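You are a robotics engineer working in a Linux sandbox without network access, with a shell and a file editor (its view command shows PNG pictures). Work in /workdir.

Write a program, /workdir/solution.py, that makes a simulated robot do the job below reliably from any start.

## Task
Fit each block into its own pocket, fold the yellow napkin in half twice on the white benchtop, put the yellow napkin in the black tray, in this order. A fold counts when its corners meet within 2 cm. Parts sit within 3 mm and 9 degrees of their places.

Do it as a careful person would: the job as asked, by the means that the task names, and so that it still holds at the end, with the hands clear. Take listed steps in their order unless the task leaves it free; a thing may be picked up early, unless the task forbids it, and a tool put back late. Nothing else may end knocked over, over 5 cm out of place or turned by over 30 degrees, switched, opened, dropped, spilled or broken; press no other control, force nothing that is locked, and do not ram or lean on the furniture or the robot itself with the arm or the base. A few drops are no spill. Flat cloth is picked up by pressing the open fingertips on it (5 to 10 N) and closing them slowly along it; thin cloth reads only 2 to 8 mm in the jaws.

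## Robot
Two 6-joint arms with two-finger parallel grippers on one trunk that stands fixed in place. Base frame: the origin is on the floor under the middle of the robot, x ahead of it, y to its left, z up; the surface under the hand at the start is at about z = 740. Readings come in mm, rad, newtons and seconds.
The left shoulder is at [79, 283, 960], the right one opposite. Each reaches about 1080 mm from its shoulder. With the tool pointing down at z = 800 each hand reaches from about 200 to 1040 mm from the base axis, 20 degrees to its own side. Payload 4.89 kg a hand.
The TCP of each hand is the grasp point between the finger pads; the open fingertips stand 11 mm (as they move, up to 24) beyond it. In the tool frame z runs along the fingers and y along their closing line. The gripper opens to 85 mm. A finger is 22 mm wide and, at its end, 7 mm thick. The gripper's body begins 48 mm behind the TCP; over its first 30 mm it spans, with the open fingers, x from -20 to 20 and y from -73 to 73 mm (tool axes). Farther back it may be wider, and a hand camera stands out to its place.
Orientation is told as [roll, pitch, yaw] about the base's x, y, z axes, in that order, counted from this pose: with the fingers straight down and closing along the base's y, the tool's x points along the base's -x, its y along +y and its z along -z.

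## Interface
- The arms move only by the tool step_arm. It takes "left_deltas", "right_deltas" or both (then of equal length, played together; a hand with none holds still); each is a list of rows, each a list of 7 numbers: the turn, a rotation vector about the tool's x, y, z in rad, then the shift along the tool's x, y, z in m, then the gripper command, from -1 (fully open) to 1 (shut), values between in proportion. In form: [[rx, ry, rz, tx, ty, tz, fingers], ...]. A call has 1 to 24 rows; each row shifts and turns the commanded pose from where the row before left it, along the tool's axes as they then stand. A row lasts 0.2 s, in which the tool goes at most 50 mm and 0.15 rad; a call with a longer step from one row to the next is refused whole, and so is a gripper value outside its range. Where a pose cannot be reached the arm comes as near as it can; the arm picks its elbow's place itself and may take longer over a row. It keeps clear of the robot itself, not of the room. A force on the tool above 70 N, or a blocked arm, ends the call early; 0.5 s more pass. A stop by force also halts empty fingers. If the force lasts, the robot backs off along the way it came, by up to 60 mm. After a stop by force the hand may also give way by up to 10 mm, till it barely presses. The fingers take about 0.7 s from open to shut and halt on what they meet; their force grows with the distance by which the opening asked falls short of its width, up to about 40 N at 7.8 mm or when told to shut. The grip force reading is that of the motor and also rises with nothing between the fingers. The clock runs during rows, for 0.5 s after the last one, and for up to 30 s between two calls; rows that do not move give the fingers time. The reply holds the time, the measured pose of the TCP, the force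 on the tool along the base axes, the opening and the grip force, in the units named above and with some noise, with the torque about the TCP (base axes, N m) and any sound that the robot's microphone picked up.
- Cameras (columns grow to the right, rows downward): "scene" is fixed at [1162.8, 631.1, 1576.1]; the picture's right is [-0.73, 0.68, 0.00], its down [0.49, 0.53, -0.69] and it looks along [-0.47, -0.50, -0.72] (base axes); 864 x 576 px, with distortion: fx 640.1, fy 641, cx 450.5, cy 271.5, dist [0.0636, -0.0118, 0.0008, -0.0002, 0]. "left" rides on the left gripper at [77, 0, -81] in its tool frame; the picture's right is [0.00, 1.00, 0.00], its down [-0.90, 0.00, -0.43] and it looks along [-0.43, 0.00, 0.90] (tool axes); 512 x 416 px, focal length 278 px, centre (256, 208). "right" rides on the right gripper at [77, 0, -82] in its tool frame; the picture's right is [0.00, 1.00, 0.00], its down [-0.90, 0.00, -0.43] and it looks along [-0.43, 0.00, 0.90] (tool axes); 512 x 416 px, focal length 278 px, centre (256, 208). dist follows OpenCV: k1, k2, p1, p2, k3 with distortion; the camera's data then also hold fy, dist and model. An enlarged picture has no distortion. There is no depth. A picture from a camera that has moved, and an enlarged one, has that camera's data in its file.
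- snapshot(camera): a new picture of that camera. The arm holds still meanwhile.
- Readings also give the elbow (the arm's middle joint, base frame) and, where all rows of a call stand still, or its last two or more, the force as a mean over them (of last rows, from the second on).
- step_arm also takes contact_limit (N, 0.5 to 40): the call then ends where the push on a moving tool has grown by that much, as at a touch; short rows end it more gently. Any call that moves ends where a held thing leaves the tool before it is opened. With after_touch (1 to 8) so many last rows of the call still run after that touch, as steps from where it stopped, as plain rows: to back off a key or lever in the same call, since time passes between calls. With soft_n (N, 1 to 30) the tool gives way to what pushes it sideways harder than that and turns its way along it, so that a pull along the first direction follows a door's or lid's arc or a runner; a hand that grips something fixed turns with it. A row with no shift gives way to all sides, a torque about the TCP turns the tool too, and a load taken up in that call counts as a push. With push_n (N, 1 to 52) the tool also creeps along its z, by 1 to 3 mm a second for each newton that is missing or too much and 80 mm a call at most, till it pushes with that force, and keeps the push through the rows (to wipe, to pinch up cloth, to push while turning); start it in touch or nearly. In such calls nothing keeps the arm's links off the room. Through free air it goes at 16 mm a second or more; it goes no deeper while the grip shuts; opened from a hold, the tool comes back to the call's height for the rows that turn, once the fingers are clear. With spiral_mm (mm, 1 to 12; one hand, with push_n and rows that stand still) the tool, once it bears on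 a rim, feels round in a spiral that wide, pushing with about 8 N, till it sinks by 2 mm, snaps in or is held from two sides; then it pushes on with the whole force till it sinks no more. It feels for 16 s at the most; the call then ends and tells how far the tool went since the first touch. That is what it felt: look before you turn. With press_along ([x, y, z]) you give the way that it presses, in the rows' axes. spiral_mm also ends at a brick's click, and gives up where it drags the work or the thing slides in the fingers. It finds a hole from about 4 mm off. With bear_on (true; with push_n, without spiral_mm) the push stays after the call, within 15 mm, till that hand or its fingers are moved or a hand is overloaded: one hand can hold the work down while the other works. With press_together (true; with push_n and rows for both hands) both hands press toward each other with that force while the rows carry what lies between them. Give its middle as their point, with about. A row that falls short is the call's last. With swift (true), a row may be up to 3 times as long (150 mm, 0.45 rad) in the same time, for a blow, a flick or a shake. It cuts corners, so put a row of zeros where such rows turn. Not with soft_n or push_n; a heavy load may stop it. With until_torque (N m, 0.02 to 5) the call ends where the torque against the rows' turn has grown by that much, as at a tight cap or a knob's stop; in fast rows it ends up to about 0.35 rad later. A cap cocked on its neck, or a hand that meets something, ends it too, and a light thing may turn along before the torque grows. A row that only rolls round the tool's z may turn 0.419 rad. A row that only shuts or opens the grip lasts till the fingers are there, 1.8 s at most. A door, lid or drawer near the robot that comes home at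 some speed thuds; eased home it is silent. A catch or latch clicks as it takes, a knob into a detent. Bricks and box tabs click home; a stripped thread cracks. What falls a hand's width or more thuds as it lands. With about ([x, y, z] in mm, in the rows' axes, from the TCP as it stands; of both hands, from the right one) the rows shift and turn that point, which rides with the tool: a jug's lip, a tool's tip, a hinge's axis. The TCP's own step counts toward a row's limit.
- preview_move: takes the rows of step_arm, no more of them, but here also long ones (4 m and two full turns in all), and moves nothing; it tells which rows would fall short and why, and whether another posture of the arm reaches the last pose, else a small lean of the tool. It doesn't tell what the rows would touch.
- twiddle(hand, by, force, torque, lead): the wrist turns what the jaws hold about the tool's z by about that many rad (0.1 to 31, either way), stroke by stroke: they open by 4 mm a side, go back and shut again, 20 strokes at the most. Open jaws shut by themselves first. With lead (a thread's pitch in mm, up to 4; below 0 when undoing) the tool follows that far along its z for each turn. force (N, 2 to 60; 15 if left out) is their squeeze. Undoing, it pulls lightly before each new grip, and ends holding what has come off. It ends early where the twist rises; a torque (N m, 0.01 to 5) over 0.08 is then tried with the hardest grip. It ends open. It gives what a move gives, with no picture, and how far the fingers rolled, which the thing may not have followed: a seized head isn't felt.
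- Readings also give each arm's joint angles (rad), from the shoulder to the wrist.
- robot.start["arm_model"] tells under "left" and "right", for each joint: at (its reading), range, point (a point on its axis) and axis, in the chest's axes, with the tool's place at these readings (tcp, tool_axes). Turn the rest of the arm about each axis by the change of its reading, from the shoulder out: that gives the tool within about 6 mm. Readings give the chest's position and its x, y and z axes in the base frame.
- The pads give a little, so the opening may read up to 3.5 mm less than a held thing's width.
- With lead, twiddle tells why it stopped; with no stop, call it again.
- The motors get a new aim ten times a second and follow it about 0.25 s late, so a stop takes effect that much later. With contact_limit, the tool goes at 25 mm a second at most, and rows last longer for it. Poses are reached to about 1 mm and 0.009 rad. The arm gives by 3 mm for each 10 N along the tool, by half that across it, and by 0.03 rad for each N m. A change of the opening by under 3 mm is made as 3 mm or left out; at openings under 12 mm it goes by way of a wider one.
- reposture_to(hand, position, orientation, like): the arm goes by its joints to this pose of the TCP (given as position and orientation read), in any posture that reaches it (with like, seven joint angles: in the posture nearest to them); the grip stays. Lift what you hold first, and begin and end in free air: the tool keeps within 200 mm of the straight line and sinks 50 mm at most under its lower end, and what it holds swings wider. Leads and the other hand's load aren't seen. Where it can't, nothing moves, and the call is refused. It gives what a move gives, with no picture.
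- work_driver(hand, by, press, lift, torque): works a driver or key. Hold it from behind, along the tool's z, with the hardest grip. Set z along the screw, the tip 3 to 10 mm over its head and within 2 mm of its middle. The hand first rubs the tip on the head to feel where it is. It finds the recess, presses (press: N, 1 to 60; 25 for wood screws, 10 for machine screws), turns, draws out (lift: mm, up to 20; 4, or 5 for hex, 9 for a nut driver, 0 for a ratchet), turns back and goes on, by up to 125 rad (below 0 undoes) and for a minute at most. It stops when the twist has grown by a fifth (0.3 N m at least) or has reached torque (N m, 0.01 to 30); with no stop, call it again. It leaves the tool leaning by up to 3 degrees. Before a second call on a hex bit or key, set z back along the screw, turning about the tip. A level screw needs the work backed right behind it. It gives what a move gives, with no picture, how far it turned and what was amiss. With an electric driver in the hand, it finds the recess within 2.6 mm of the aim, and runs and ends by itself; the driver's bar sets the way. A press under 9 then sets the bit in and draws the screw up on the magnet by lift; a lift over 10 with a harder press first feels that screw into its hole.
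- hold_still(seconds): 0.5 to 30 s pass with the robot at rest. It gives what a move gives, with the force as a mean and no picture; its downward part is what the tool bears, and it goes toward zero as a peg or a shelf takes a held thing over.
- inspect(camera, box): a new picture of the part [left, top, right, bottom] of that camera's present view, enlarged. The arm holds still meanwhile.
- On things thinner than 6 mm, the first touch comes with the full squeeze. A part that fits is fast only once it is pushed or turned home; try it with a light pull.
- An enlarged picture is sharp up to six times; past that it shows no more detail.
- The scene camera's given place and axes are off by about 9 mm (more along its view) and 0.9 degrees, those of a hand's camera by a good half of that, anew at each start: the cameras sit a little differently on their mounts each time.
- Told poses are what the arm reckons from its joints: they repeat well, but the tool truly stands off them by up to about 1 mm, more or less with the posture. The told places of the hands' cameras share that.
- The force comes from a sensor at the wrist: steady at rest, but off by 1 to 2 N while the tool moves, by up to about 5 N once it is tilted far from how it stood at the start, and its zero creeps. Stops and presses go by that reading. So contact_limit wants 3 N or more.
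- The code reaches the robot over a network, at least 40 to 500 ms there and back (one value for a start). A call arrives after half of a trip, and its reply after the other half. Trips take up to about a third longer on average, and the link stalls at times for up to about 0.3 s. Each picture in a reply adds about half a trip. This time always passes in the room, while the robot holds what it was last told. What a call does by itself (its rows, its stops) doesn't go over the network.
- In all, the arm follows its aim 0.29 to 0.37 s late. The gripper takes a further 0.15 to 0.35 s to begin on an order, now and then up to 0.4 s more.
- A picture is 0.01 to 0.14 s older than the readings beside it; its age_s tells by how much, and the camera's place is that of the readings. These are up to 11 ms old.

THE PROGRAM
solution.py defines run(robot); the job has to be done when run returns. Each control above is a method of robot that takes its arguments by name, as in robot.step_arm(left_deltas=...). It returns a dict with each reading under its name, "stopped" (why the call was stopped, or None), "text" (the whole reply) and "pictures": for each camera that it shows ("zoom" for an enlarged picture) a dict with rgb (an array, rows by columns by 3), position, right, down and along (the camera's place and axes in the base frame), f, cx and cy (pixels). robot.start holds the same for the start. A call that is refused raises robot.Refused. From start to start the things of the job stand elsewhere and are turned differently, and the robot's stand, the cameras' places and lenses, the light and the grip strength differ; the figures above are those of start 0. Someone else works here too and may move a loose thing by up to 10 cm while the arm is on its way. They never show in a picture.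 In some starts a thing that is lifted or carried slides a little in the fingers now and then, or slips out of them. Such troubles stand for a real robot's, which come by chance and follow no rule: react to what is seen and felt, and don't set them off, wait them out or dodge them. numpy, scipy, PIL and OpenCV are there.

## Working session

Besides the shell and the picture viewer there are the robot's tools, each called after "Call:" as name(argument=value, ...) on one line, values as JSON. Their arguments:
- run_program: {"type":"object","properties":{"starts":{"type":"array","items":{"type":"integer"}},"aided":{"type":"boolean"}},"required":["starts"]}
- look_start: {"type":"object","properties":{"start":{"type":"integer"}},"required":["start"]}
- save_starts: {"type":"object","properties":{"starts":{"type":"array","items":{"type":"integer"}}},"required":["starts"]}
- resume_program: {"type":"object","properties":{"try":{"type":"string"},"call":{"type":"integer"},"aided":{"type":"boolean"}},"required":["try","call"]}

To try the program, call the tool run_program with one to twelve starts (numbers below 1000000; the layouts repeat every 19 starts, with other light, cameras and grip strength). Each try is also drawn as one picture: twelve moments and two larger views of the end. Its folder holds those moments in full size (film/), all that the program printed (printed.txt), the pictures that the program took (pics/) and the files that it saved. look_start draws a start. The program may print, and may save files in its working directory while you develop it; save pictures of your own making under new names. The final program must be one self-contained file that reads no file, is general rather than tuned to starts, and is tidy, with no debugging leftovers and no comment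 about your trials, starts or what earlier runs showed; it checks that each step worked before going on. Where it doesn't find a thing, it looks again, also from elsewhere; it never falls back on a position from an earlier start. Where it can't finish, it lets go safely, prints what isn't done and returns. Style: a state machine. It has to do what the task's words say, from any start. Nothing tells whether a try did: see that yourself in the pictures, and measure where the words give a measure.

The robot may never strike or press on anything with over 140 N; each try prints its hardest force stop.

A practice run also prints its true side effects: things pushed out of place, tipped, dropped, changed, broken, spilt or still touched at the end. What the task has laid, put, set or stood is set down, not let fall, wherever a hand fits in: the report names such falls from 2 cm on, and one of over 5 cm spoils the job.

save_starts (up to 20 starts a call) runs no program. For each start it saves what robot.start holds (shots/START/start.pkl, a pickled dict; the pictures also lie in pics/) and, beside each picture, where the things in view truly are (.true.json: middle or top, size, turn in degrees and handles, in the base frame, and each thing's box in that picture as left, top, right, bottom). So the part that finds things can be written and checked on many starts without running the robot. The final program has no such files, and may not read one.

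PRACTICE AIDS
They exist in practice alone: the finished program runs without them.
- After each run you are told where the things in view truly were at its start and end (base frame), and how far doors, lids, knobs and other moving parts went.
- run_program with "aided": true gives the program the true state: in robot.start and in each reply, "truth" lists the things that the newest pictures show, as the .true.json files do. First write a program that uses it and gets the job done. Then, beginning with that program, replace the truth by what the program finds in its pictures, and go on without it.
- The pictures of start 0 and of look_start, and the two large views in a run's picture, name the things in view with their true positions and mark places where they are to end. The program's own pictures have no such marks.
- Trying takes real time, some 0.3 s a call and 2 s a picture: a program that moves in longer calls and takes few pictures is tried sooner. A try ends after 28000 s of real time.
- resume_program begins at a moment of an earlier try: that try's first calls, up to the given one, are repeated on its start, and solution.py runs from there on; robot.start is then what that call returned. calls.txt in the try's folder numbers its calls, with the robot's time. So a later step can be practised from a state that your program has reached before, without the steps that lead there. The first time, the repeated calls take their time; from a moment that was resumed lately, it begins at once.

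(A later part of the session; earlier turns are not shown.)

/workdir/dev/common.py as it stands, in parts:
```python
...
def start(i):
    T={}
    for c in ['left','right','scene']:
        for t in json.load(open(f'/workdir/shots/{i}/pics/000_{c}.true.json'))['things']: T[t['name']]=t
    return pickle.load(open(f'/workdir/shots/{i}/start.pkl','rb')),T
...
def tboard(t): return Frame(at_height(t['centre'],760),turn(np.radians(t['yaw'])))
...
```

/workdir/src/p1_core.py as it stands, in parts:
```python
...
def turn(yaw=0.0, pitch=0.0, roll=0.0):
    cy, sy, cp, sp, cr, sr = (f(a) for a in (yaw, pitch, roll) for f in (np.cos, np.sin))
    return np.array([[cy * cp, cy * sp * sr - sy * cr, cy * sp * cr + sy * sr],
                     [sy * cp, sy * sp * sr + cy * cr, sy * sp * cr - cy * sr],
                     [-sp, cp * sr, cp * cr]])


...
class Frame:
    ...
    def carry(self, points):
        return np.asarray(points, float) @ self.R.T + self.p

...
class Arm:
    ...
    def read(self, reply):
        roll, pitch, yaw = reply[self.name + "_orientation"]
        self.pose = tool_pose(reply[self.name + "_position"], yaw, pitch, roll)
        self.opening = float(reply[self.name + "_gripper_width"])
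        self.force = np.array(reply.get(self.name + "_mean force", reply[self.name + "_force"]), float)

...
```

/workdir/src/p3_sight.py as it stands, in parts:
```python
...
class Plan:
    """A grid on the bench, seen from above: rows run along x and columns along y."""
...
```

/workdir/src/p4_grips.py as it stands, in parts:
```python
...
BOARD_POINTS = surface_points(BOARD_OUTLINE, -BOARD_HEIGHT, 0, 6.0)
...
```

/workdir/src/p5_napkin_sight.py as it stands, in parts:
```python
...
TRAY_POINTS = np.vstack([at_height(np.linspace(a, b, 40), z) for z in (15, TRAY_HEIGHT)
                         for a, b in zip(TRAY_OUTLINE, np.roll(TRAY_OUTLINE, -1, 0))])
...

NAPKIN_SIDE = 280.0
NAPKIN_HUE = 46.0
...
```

```bash
cd /workdir; sed -i 's/NAPKIN_SIDE = 280.0/NAPKIN_SIDE = 330.0/' src/p5_napkin_sight.py; sed -i 's/280\*\*2/330**2/' dev/*.py
cat > dev/u7.py <<'E'
exec(open('dev/common.py').read())
for i in range(19):
    s,T=start(i); tr=np.array(T['kit tray']['top']); B=tboard(T['block board']); front=tr[0]-200
    pts=np.vstack([B.carry(BOARD_POINTS)[:,:2],(TRAY_POINTS+tr)[::2,:2]]); out=[]
    for angs,xmax in (([0],60),([0],200),(range(-20,21,2),60),(range(-45,46,3),200)):
      best=(-99,)
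      for a in angs:
        R=turn(np.radians(a))[:2,:2]; e=165*np.abs(R[0]).sum()
        pl=Plan((front+5+e,tr[1]+200),(front+5+e+xmax,tr[1]+450),5.).places.reshape(-1,2)
        room=(np.abs((pl[:,None]-pts)@R).max(2)-165).min(1); k=np.minimum(room,15).argmax()
        if min(room[k],15)-abs(a)*.01>best[0]: best=(round(min(room[k],15)),a,int(pl[k][0]+e))
      out.append(best)
    print(i,front,out)
E
python3 dev/u7.py; python3 dev/u3.py 5 6_8,6_12,6_16,6_10,6_4,6_7,6_2,6_0 78,63,65,48,60,44,42,54,87,58
```

```text
0 570.0 [(-6, 0, 905), (-6, 0, 905), (-6, 0, 905), (15, 36, 1230)]
1 420.0 [(15, 0, 755), (15, 0, 755), (15, -20, 847), (15, -45, 891)]
2 470.0 [(-5, 0, 805), (-5, 0, 805), (-5, -2, 816), (1, 36, 1130)]
3 470.0 [(15, 0, 805), (15, 0, 805), (15, -20, 897), (15, -45, 1071)]
4 420.0 [(15, 0, 755), (15, 0, 755), (15, -6, 787), (15, -6, 787)]
5 220.0 [(15, 0, 555), (15, 0, 555), (15, -20, 647), (15, -45, 691)]
6 520.0 [(15, 0, 855), (15, 0, 855), (15, 0, 855), (15, 0, 855)]
7 470.0 [(-11, 0, 805), (-11, 0, 805), (-11, 0, 805), (1, 36, 1130)]
8 270.0 [(15, 0, 605), (15, 0, 605), (15, -20, 697), (15, -45, 926)]
9 420.0 [(15, 0, 755), (15, 0, 755), (15, -20, 847), (15, -24, 860)]
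10 420.0 [(-6, 0, 755), (-6, 0, 755), (-6, -6, 822), (-6, -3, 806)]
11 570.0 [(15, 0, 905), (15, 0, 905), (15, -20, 997), (15, -45, 1041)]
12 470.0 [(15, 0, 805), (15, 0, 805), (15, -20, 897), (15, -45, 941)]
13 370.0 [(10, 0, 705), (10, 0, 705), (10, 0, 705), (13, 39, 1034)]
14 570.0 [(15, 0, 905), (15, 0, 905), (15, -20, 997), (15, -45, 1181)]
15 570.0 [(14, 0, 905), (14, 0, 905), (14, 0, 905), (14, 0, 905)]
16 570.0 [(15, 0, 905), (15, 0, 905), (15, -20, 997), (15, -24, 1010)]
17 470.0 [(15, 0, 805), (15, 0, 805), (15, -12, 911), (15, -12, 911)]
18 470.0 [(15, 0, 805), (15, 0, 805), (15, -20, 897), (15, -45, 941)]
```

View /workdir/v/a.png

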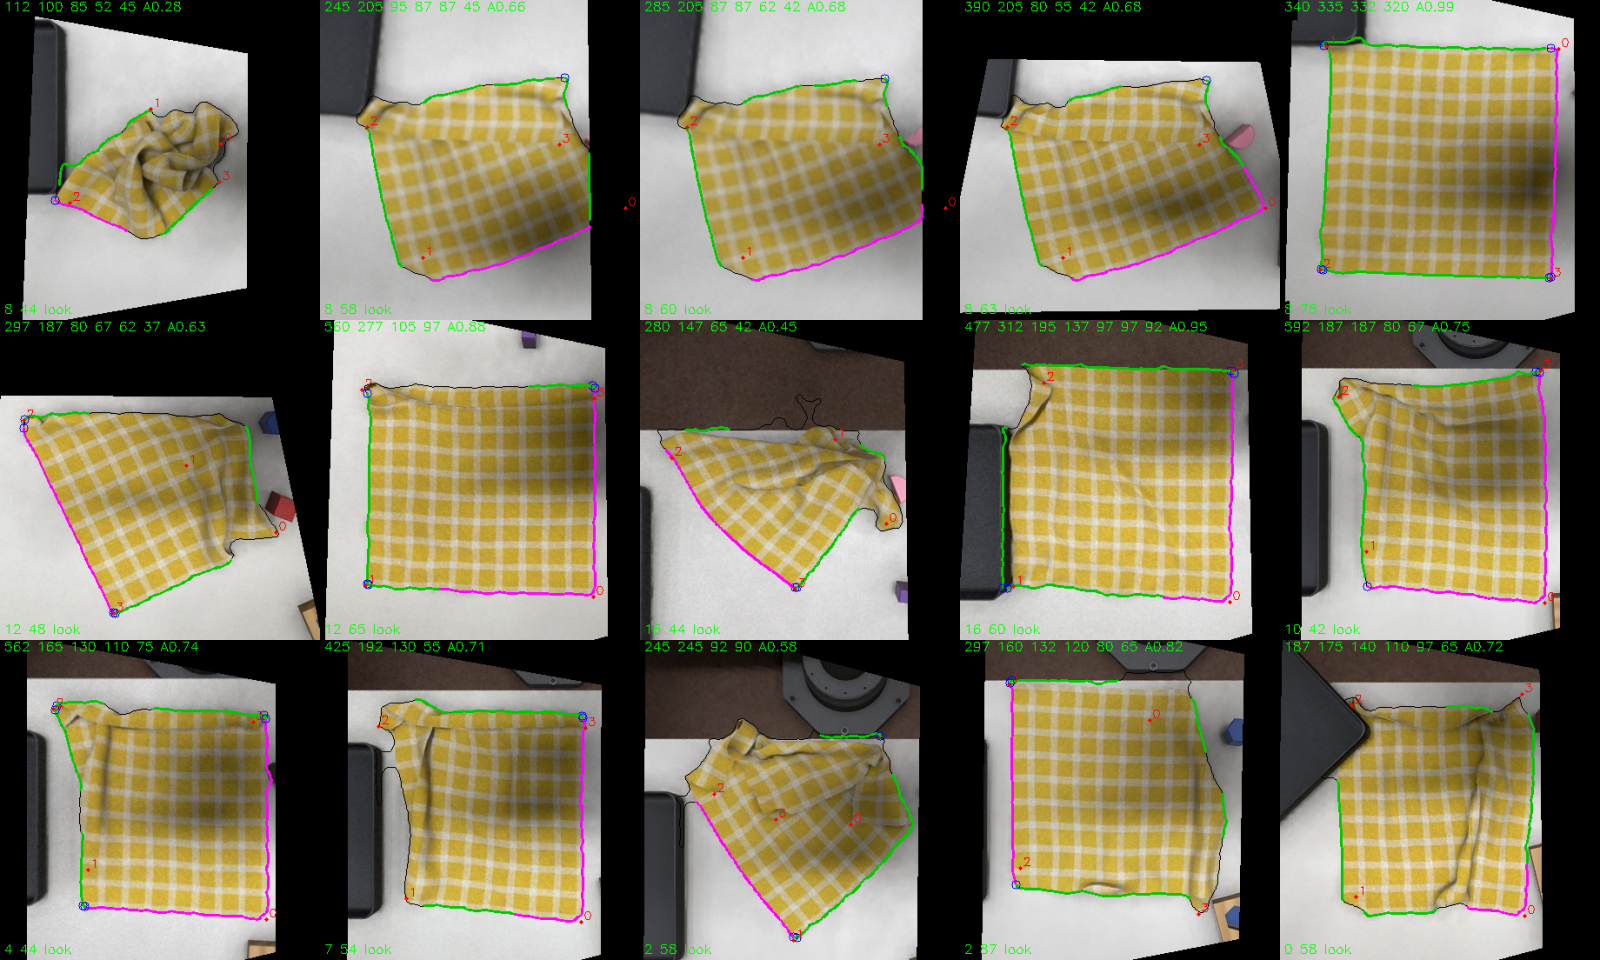

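```bash
cd /workdir && ls -la . src dev && wc -l src/*.py dev/*.py && cat mk.sh
```

```text
.:
total 120
drwxr-xr-x 10 agent agent  4096 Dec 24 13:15 .
drwxr-xr-x 22 root  root   4096 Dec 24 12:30 ..
drwxr-xr-x  2 agent agent  4096 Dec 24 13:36 __pycache__
drwxr-xr-x  2 agent agent  4096 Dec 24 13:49 dev
-rwxr-xr-x  1 agent agent   106 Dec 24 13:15 mk.sh
drwxr-xr-x  2 agent agent  4096 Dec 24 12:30 pics
drwxr-xr-x 29 agent agent  4096 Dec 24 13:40 runs
drwxr-xr-x 21 agent agent  4096 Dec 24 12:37 shots
-rw-r--r--  1 agent agent 69821 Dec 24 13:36 solution.py
drwxr-xr-x  2 agent agent  4096 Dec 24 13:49 src
drwxr-xr-x  3 agent agent  4096 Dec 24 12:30 start0
drwxr-xr-x  2 agent agent  4096 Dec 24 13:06 v

dev:
total 120
drwxr-xr-x  2 agent agent 4096 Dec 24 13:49 .
drwxr-xr-x 10 agent agent 4096 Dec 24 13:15 ..
-rw-r--r--  1 agent agent 1472 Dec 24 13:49 common.py
-rw-r--r--  1 agent agent 1939 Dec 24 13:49 e1.py
-rw-r--r--  1 agent agent 1617 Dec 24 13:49 e2.py
-rw-r--r--  1 agent agent 2694 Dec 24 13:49 e3.py
-rw-r--r--  1 agent agent 1821 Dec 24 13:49 hooks.py
-rw-r--r--  1 agent agent 2007 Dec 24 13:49 mini.py
-rw-r--r--  1 agent agent  513 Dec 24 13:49 moves.py
-rw-r--r--  1 agent agent 2442 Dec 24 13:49 n1.py
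-rw-r--r--  1 agent agent  767 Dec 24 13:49 n2.py
-rw-r--r--  1 agent agent 1020 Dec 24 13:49 nh.py
-rw-r--r--  1 agent agent 1503 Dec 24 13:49 sh.py
-rw-r--r--  1 agent agent 1006 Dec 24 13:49 show.py
-rw-r--r--  1 agent agent 1919 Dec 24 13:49 t1.py
-rw-r--r--  1 agent agent  597 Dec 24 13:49 t2.py
-rw-r--r--  1 agent agent 1219 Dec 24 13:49 t3.py
-rw-r--r--  1 agent agent 1669 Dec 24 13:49 t4.py
-rw-r--r--  1 agent agent 1367 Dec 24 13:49 t5.py
-rw-r--r--  1 agent agent  951 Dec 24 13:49 t6.py
-rw-r--r--  1 agent agent 1184 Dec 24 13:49 t7.py
-rw-r--r--  1 agent agent  694 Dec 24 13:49 t8.py
-rw-r--r--  1 agent agent 2087 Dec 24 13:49 t9.py
-rw-r--r--  1 agent agent  625 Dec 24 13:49 u1.py
-rw-r--r--  1 agent agent 1057 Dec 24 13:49 u2.py
-rw-r--r--  1 agent agent 1836 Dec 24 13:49 u3.py
-rw-r--r--  1 agent agent  301 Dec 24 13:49 u4.py
-rw-r--r--  1 agent agent  591 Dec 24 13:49 u5.py
-rw-r--r--  1 agent agent  773 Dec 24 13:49 u6.py
-rw-r--r--  1 agent agent  745 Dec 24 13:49 u7.py

src:
total 84
drwxr-xr-x  2 agent agent  4096 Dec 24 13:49 .
drwxr-xr-x 10 agent agent  4096 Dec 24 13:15 ..
-rw-r--r--  1 agent agent 20037 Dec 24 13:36 p1_core.py
-rw-r--r--  1 agent agent  3369 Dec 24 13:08 p2_parts.py
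-rw-r--r--  1 agent agent 17115 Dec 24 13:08 p3_sight.py
-rw-r--r--  1 agent agent  3919 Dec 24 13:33 p4_grips.py
-rw-r--r--  1 agent agent  7142 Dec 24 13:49 p5_napkin_sight.py
-rw-r--r--  1 agent agent  4968 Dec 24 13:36 p6_survey.py
-rw-r--r--  1 agent agent  9663 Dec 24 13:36 p7_napkin.py
   478 src/p1_core.py
    77 src/p2_parts.py
   345 src/p3_sight.py
    80 src/p4_grips.py
   144 src/p5_napkin_sight.py
   104 src/p6_survey.py
   186 src/p7_napkin.py
    24 dev/common.py
    37 dev/e1.py
    28 dev/e2.py
    45 dev/e3.py
    30 dev/hooks.py
    41 dev/mini.py
    11 dev/moves.py
    46 dev/n1.py
    16 dev/n2.py
    16 dev/nh.py
    22 dev/sh.py
    17 dev/show.py
    33 dev/t1.py
    14 dev/t2.py
    21 dev/t3.py
    32 dev/t4.py
    23 dev/t5.py
    19 dev/t6.py
    21 dev/t7.py
    11 dev/t8.py
    30 dev/t9.py
    10 dev/u1.py
    18 dev/u2.py
    28 dev/u3.py
     7 dev/u4.py
     8 dev/u5.py
    10 dev/u6.py
    13 dev/u7.py
  2045 total
#!/bin/bash
cd /workdir; cat src/p*.py dev/hooks.py "$@" > solution.py; python3 -m py_compile solution.py
```

```bash
cd /workdir && cat src/p1_core.py
```

```text
"""Fit nine blocks into their pockets, fold the napkin twice and lay it in the tray.

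Lengths are in mm, angles in rad, and places in the robot's base frame.
"""
from collections import namedtuple
from enum import Enum, auto

import cv2
import numpy as np
from scipy import ndimage
from scipy.optimize import least_squares
from scipy.spatial.transform import Rotation

# ---------------------------------------------------------------- geometry

UP = np.array([0.0, 0.0, 1.0])
FINGERS_DOWN = np.diag([-1.0, 1.0, -1.0])
BENCH_Z = 740.0


class Trouble(Exception):
    """A step did not work out; the text says what was seen or felt."""


def wrap(angle):
    return (angle + np.pi) % (2 * np.pi) - np.pi


def length(v):
    return np.linalg.norm(v, axis=-1)


def unit(v):
    v = np.asarray(v, float)
    return v / np.maximum(length(v), 1e-9)[..., None]


def heading(v):
    return float(np.arctan2(v[1], v[0]))


def towards(angle):
    return np.array([np.cos(angle), np.sin(angle)])


def left_of(v):
    return np.stack([-v[..., 1], v[..., 0]], -1)


def at_height(xy, z):
    xy = np.asarray(xy, float)[..., :2]
    return np.concatenate([xy, np.full(xy.shape[:-1] + (1,), float(z))], -1)


def turn(yaw=0.0, pitch=0.0, roll=0.0):
    cy, sy, cp, sp, cr, sr = (f(a) for a in (yaw, pitch, roll) for f in (np.cos, np.sin))
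    return np.array([[cy * cp, cy * sp * sr - sy * cr, cy * sp * cr + sy * sr],
                     [sy * cp, sy * sp * sr + cy * cr, sy * sp * cr - cy * sr],
                     [-sp, cp * sr, cp * cr]])


def spin(rotvec):
    return cv2.Rodrigues(np.asarray(rotvec, float))[0]


def rotvec_of(axes):
    return Rotation.from_matrix(axes).as_rotvec()


class Frame:
    """A rigid placement: origin p and axes R (as columns)."""

    def __init__(self, p, R=None):
        self.p = np.array(p, float)
        self.R = np.eye(3) if R is None else np.array(R, float)

    def __matmul__(self, other):
        return Frame(self.p + self.R @ other.p, self.R @ other.R)

    def inverse(self):
        return Frame(-self.R.T @ self.p, self.R.T)

    def carry(self, points):
        return np.asarray(points, float) @ self.R.T + self.p

    def local(self, points):
        return (np.asarray(points, float) - self.p) @ self.R

    def shifted(self, by):
        return Frame(self.p + by, self.R)

    def raised(self, by):
        return self.shifted(by * UP)

    def backed(self, by):
        return self.shifted(-by * self.R[:, 2])

    @property
    def yaw(self):
        return heading(self.R[:, 0])

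    @property
    def lean(self):
        return float(np.arccos(np.clip(abs(self.R[2, 2]), 0, 1)))


def tool_pose(p, yaw=0.0, pitch=0.0, roll=0.0):
    return Frame(p, turn(yaw, pitch, roll) @ FINGERS_DOWN)


def tool_angles(pose):
    m = pose.R @ FINGERS_DOWN
    return np.array([np.arctan2(m[1, 0], m[0, 0]), -np.arcsin(np.clip(m[2, 0], -1, 1)),
                     np.arctan2(m[2, 1], m[2, 2])])


def outside_by(polygon, points):
    """Signed distance of points from a convex, anticlockwise polygon (a lower bound outside)."""
    normals = -left_of(unit(np.roll(polygon, -1, 0) - polygon))
    return (points @ normals.T - (polygon * normals).sum(1)).max(-1)


def hull_of(points):
    return cv2.convexHull(np.float32(points))[:, 0].astype(float)


# ---------------------------------------------------------------- cameras

class Picture:
    """An image with its camera; `fix` corrects the told camera place, in the camera's own axes."""

    def __init__(self, data, fix=None):
        self.rgb = np.asarray(data["rgb"])
        axes = np.column_stack([data["right"], data["down"], data["along"]])
        u, _, vt = np.linalg.svd(axes)
        self.told = Frame(data["position"], u @ vt)
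        self.camera = self.told if fix is None else self.told @ fix
        self.f = np.array([data["f"], data.get("fy", data["f"])], float)
        self.centre = np.array([data["cx"], data["cy"]], float) - 0.5
        self.size = np.array(self.rgb.shape[1::-1])
        if np.any(data.get("dist", 0)):
            matrix = np.array([[self.f[0], 0, self.centre[0]], [0, self.f[1], self.centre[1]], [0, 0, 1]])
            self.rgb = cv2.undistort(self.rgb, matrix, np.asarray(data["dist"], float))
        self.hand = np.zeros(self.rgb.shape[:2], bool)
        self.tool = None

    def pixels(self, points, camera=None):
        q = (camera or self.camera).local(points)
        return self.centre + self.f * q[..., :2] / np.maximum(q[..., 2:], 1.0)

    def rays(self, pixels):
        q = (np.asarray(pixels, float) - self.centre) / self.f
        return unit(at_height(q, 1.0) @ self.camera.R.T)

    def on_level(self, pixels, z):
        d = self.rays(pixels)
        return self.camera.p + d * (z - self.camera.p[2]) / np.minimum(d[..., 2:], -1e-3)

    def scale_at(self, point):
        """Pixels to the mm at a point."""
        return self.f[0] / max(self.camera.local(point)[2], 1.0)

    def shows(self, pixels, margin=2):
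        inside = ((pixels >= margin) & (pixels <= self.size - 1 - margin)).all(-1)
        ij = np.clip(np.round(pixels), 0, self.size - 1).astype(int)
        return inside & ~self.hand[ij[..., 1], ij[..., 0]]

    def outline_mask(self, points):
        mask = np.zeros(self.rgb.shape[:2], np.uint8)
        hull = hull_of(np.clip(self.pixels(points), -4000, 4000))
        cv2.fillConvexPoly(mask, np.int32(np.round(hull * 8)), 1, shift=3)
        return mask > 0


def sample(image, pixels):
    """Bilinear samples of an image at an array of (column, row) places."""
    pixels = np.float32(pixels)
    flat = pixels.reshape(-1, 2)
    grid = np.resize(flat, (len(flat) // 1000 + 1, 1000, 2))
    values = cv2.remap(image, grid, None, cv2.INTER_LINEAR, borderMode=cv2.BORDER_REPLICATE)
    return values.reshape((-1,) + image.shape[2:])[:len(flat)].reshape(pixels.shape[:-1] + image.shape[2:])


# ---------------------------------------------------------------- the robot

FULL_OPENING = 85.0
ROW_TURN = 0.14
ROW_SHIFT = 46.0
TRAVEL_Z = BENCH_Z + 125
HAND_BALLS = np.array([(0, y, z, r) for y, z, r in ((22, 8, 16), (34, -25, 22), (36, -62, 32)) for y in (-y, y)]
                      + [(0, 0, -100, 45), (0, 0, -150, 45), (0, 0, -195, 45), (80, 0, -88, 36), (-48, 0, -110, 34)])

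Posture = namedtuple("Posture", "azimuth stretch twist across wrist")


def tip_reach(opening):
    """How far the fingertips stand beyond the TCP."""
    return 24.0 - 13.0 * (opening / FULL_OPENING) ** 2


def box_corners(x, y, z):
    return np.array([(a, b, c) for a in x for b in y for c in z], float)


def hand_boxes(opening):
    """Finger pads, finger links, body and camera as (x, y, z) ranges in the tool frame."""
    tip, pad = tip_reach(opening), opening / 2
    boxes = [((-38, 38), (-45, 45), (-150, -60)), ((-20, 20), (-66, 66), (-80, -42)),
             ((55, 105), (-24, 24), (-110, -62)), ((-70, -35), (-30, 30), (-140, -80))]
    for s in (-1, 1):
        boxes.append(((-11, 11), (s * pad, s * (pad + 8)), (tip - 38, tip)))
        boxes.append(((-14, 14), (s * pad, s * (pad + 28)), (-45, tip - 36)))
    return boxes


class Arm:
    """One arm: its reach, its readings and its camera's mount."""

    def __init__(self, name, start):
        model = start["arm_model"][name]
        points = np.array(model["point"], float)
        axes = np.array(model["axis"], float)
        tcp = np.array(model["tcp"], float)
        across = unit(axes[1])

        def in_plane(v):
            return float(length(v - (v @ across) * across))

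        self.name = name
        self.side = 1 if name == "left" else -1
        self.base = np.array(start["chest position"], float) + at_height(points[0], points[1][2])
        self.upper, self.fore = in_plane(points[3] - points[1]), in_plane(points[4] - points[3])
        self.span = self.upper + self.fore
        self.offset = abs(float((tcp - points[0]) @ across))
        self.wrist = abs(float((points[6] - points[5]) @ axes[5]))
        self.hand_length = abs(float((tcp - points[5]) @ axes[6]))
        self.twist_limit = float(model["range"][6][1])
        self.read(start)
        self.order = self.opening
        self.mount = self.pose.inverse() @ Picture(start["pictures"][name]).told
        self.fix = Frame([0, 0, 0])

    def read(self, reply):
        roll, pitch, yaw = reply[self.name + "_orientation"]
        self.pose = tool_pose(reply[self.name + "_position"], yaw, pitch, roll)
        self.opening = float(reply[self.name + "_gripper_width"])
        self.force = np.array(reply.get(self.name + "_mean force", reply[self.name + "_force"]), float)

    def posture(self, pose):
        """The arm plane's azimuth, the stretch from shoulder to wrist, the last joint's angle, the
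        fingers' part across the arm plane and the place of the middle wrist joint."""
        z = pose.R[:, 2]
        w = pose.p - self.hand_length * z - self.base
        azimuth = heading(w) + self.side * np.arcsin(min(1.0, self.offset / max(np.hypot(w[0], w[1]), 1.0)))
        c, s = np.cos(azimuth), np.sin(azimuth)
        u = unit([-z[2] * c, -z[2] * s, z[0] * c + z[1] * s])
        w = w - self.wrist * u
        twist = -wrap(np.pi - np.arctan2(u @ pose.R[:, 1], u @ pose.R[:, 0]))
        return Posture(azimuth, np.hypot(w[0] * c + w[1] * s, w[2]), twist, z[1] * c - z[0] * s, self.base + w)

    def slack(self, pose):
        """How much farther the arm could stretch; below zero where the pose is out of reach."""
        posture = self.posture(pose)
        if abs(posture.twist) > self.twist_limit - 0.04 or abs(posture.across) > 0.9 or posture.stretch < 150:
            return -1000.0
        return self.span - posture.stretch

    def bulk(self, pose):
        """Balls (x, y, z, radius) that enclose the hand, the wrist and the forearm."""
        posture = self.posture(pose)
        out = at_height(towards(posture.azimuth), 0)
        root = posture.wrist + self.side * self.offset * np.cross(UP, out)
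        rise = np.arctan2((root - self.base)[2], (root - self.base) @ out)
        rise += np.arccos(np.clip((self.upper ** 2 + posture.stretch ** 2 - self.fore ** 2)
                                  / (2 * self.upper * posture.stretch), -1, 1))
        elbow = self.base + self.upper * (np.cos(rise) * out + np.sin(rise) * UP)
        joints = [pose.backed(self.hand_length).p, posture.wrist, root, elbow]
        links = np.vstack([np.linspace(a, b, n) for a, b, n in zip(joints, joints[1:], (3, 4, 9))])
        return np.vstack([np.c_[pose.carry(HAND_BALLS[:, :3]), HAND_BALLS[:, 3]], np.c_[links, np.full(16, 56)]])

    def leaning_out(self, pose, pivot):
        """The pose, leant about a point toward the shoulder as little as it takes to reach it."""
        axis = np.cross(at_height(towards(self.posture(pose).azimuth), 0), UP)
        for lean in np.arange(0, 1.3, 0.05):
            leant = Frame(pivot, spin(lean * axis)) @ pose.shifted(-pivot)
            if self.posture(leant).stretch < self.span - 15:
                break
        return leant

    def facing(self, target, distance, yaw=None):
        """A pose from which the camera has a good view of a target."""
        yaw = self.posture(tool_pose(target)).azimuth if yaw is None else yaw
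        return self.leaning_out(tool_pose(target, yaw).backed(distance), np.asarray(target, float))

    def reaches(self, *poses, margin=6.0):
        return all(self.slack(pose) >= margin for pose in poses)

    def angles(self, pose):
        """Yaw, pitch and roll, with the yaw counted so that the wrist never winds past its stop."""
        posture, angles = self.posture(pose), tool_angles(pose)
        angles[0] = posture.azimuth + posture.twist + wrap(angles[0] - posture.azimuth - posture.twist)
        return angles

    def drawn_in(self, pose):
        """The pose, drawn toward the shoulder as far as it takes to reach it."""
        inward = at_height(unit((self.base - pose.p)[:2]), 0)
        for _ in range(60):
            excess = self.posture(pose).stretch - self.span + 5
            if excess <= 0:
                break
            pose = pose.shifted(inward * max(excess, 1.0))
        return pose

    def between(self, a, b, fractions):
        first, last = self.angles(a), self.angles(b)
        return [self.drawn_in(tool_pose(a.p + (b.p - a.p) * t, *(first + (last - first) * t)))
                for t in fractions]

    def rows_needed(self, a, b, step):
        return max(length(b.p - a.p) / step, length(self.angles(b) - self.angles(a)) / ROW_TURN)

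    def row(self, a, b):
        step = a.inverse() @ b
        fingers = np.clip(1 - 2 * self.order / FULL_OPENING, -1, 1)
        return [float(v) for v in (*rotvec_of(step.R), *(step.p / 1000), fingers)]

    def still(self):
        return self.row(self.pose, self.pose)

    def hand_mask(self, picture):
        """Where this hand's own fingers show in its camera's picture."""
        mask = np.zeros(picture.rgb.shape[:2], bool)
        for x, y, z in hand_boxes(self.opening)[4:]:
            grown = [(min(r) - 1.5, max(r) + 1.5) for r in (x, y, z)]
            mask |= picture.outline_mask(picture.tool.carry(box_corners(*grown)))
        for x, y, z in [((-20, 20), (-75, 75), (-70, -36))]:
            mask |= picture.outline_mask(picture.tool.carry(box_corners(x, y, z)))
        return mask


class Rig:
    """The robot's controls, in terms of poses and pictures."""

    def __init__(self, robot):
        self.robot = robot
        self.left, self.right = self.arms = [Arm(name, robot.start) for name in ("left", "right")]
        self.lens = {name: Picture(data) for name, data in robot.start["pictures"].items()}
        self.reply = robot.start

    def other(self, arm):
        return self.right if arm is self.left else self.left

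    def arm_gap(self, poses):
        """The room between the two arms, with one or both at the given poses."""
        a, b = (arm.bulk(poses.get(arm, arm.pose)) for arm in self.arms)
        return float((length(a[:, None, :3] - b[:, :3]) - a[:, None, 3] - b[:, 3]).min())

    def call(self, control, **arguments):
        try:
            reply = getattr(self.robot, control)(**arguments)
        except self.robot.Refused as refusal:
            raise Trouble(f"{control} was refused: {refusal}") from None
        if "left_position" in reply:
            self.reply = reply
            for arm in self.arms:
                arm.read(reply)
        return reply

    def play(self, rows, **options):
        """Play rows for one or both hands; gives the reason of a stop, or None."""
        for first in range(0, len(next(iter(rows.values()))), 24):
            part = {arm.name + "_deltas": own[first:first + 24] for arm, own in rows.items()}
            reply = self.call("step_arm", **part, **options)
            if reply["stopped"]:
                return reply["stopped"]
        return None

    def plan_rows(self, paths, step):
        """Rows through each hand's way points; the hands pass their way points together."""
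        here = {arm: arm.pose for arm in paths}
        rows = {arm: [] for arm in paths}
        steps = np.broadcast_to(step, len(next(iter(paths.values()))))
        for goals, step in zip(zip(*paths.values()), steps):
            legs = dict(zip(paths, goals))
            count = max(1, int(np.ceil(max(a.rows_needed(here[a], g, step) for a, g in legs.items()))))
            for _ in range(30):
                fractions = np.arange(1, count + 1) / count
                poses = {a: [here[a]] + a.between(here[a], g, fractions) for a, g in legs.items()}
                new = {a: [a.row(p, q) for p, q in zip(own, own[1:])] for a, own in poses.items()}
                every = np.vstack(list(new.values()))
                if length(every[:, :3]).max() < 0.149 and length(every[:, 3:6]).max() < 0.0495:
                    break
                count += 1 + count // 5
            for arm in paths:
                rows[arm] += new[arm]
                here[arm] = poses[arm][-1]
        return rows

    def move(self, paths, step=ROW_SHIFT, rest=0, **options):
        """Move through way points at `step` mm a row; gives the reason of a stop, or None."""
        rows = self.plan_rows(paths, step)
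        return self.play({arm: own + [arm.still()] * rest for arm, own in rows.items()}, **options)

    def go(self, paths, step=ROW_SHIFT, rest=0):
        """A move through free air that has to arrive."""
        stop = self.move(paths, step, rest)
        for arm, path in paths.items():
            miss = length(arm.pose.p - arm.drawn_in(path[-1]).p)
            if stop or miss > 20:
                raise Trouble(f"the {arm.name} hand ended {miss:.0f} mm short ({stop or 'out of reach'})")

    def crossing(self, arm, goal, height):
        """Way points that rise to a safe height, cross over and come down on the goal."""
        return [arm.pose.raised(max(0.0, height - arm.pose.p[2])),
                goal.raised(max(0.0, height - goal.p[2])), goal]

    def park(self, arm):
        self.travel(arm, tool_pose((380, arm.side * 540, 1050)))

    def clear_way(self, paths):
        """Whether the arms keep apart along these way points."""
        here = {arm: arm.pose for arm in paths}
        for goals in zip(*paths.values()):
            legs = {arm: arm.between(here[arm], goal, (0.25, 0.5, 0.75, 1)) for arm, goal in zip(paths, goals)}
            if any(self.arm_gap(dict(zip(legs, poses))) < 5 for poses in zip(*legs.values())):
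                return False
            here = dict(zip(paths, goals))
        return True

    def travel(self, arm, goal, height=TRAVEL_Z):
        """Take one hand to a pose over everything on the bench; the other one makes way if it has to."""
        path = self.crossing(arm, goal, height)
        if not self.clear_way({arm: path}):
            other = self.other(arm)
            aside = other.pose.shifted((0, other.side * 150, 0))
            self.go({other: self.crossing(other, aside, height)[:2] + [tool_pose((380, other.side * 540, 1050))]})
        self.go({arm: path}, rest=1)

    def travel_both(self, goals, height=TRAVEL_Z):
        paths = {arm: self.crossing(arm, goal, height) for arm, goal in goals.items()}
        if not self.clear_way(paths):
            paths = {arm: self.crossing(arm, goal.shifted((0, arm.side * 120, 0)), height)[:2] + paths[arm][1:]
                     for arm, goal in goals.items()}
        self.go(paths)

    def set_fingers(self, openings, rest=1):
        for arm, opening in openings.items():
            arm.order = opening
        self.play({arm: [arm.still()] * (1 + rest) for arm in openings})

    def view(self, arm, points=None):
        """A picture from a hand's camera, enlarged on some points if they are given."""
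        if points is None:
            data = self.call("snapshot", camera=arm.name)["pictures"][arm.name]
        else:
            box = self.box_round(self.lens[arm.name], arm.pose @ arm.mount @ arm.fix, points)
            data = self.call("inspect", camera=arm.name, box=box)["pictures"]["zoom"]
        picture = Picture(data, arm.fix)
        picture.tool = picture.told @ arm.mount.inverse()
        picture.hand = arm.hand_mask(picture)
        return picture

    def overview(self, points=None):
        """A picture from the fixed camera, enlarged on some points if they are given."""
        if points is None:
            return Picture(self.call("snapshot", camera="scene")["pictures"]["scene"])
        box = self.box_round(self.lens["scene"], self.lens["scene"].camera, points)
        return Picture(self.call("inspect", camera="scene", box=box)["pictures"]["zoom"])

    @staticmethod
    def box_round(lens, camera, points):
        pixels = np.clip(lens.pixels(points, camera), 0, lens.size)
        low, high = pixels.min(0), pixels.max(0)
        half = lens.size * np.clip(((high - low) / lens.size).max(), 1 / 6, 1) / 2
        middle = np.clip((low + high) / 2, half, lens.size - half)
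        return [int(round(v)) for v in (*(middle - half), *(middle + half))]
```

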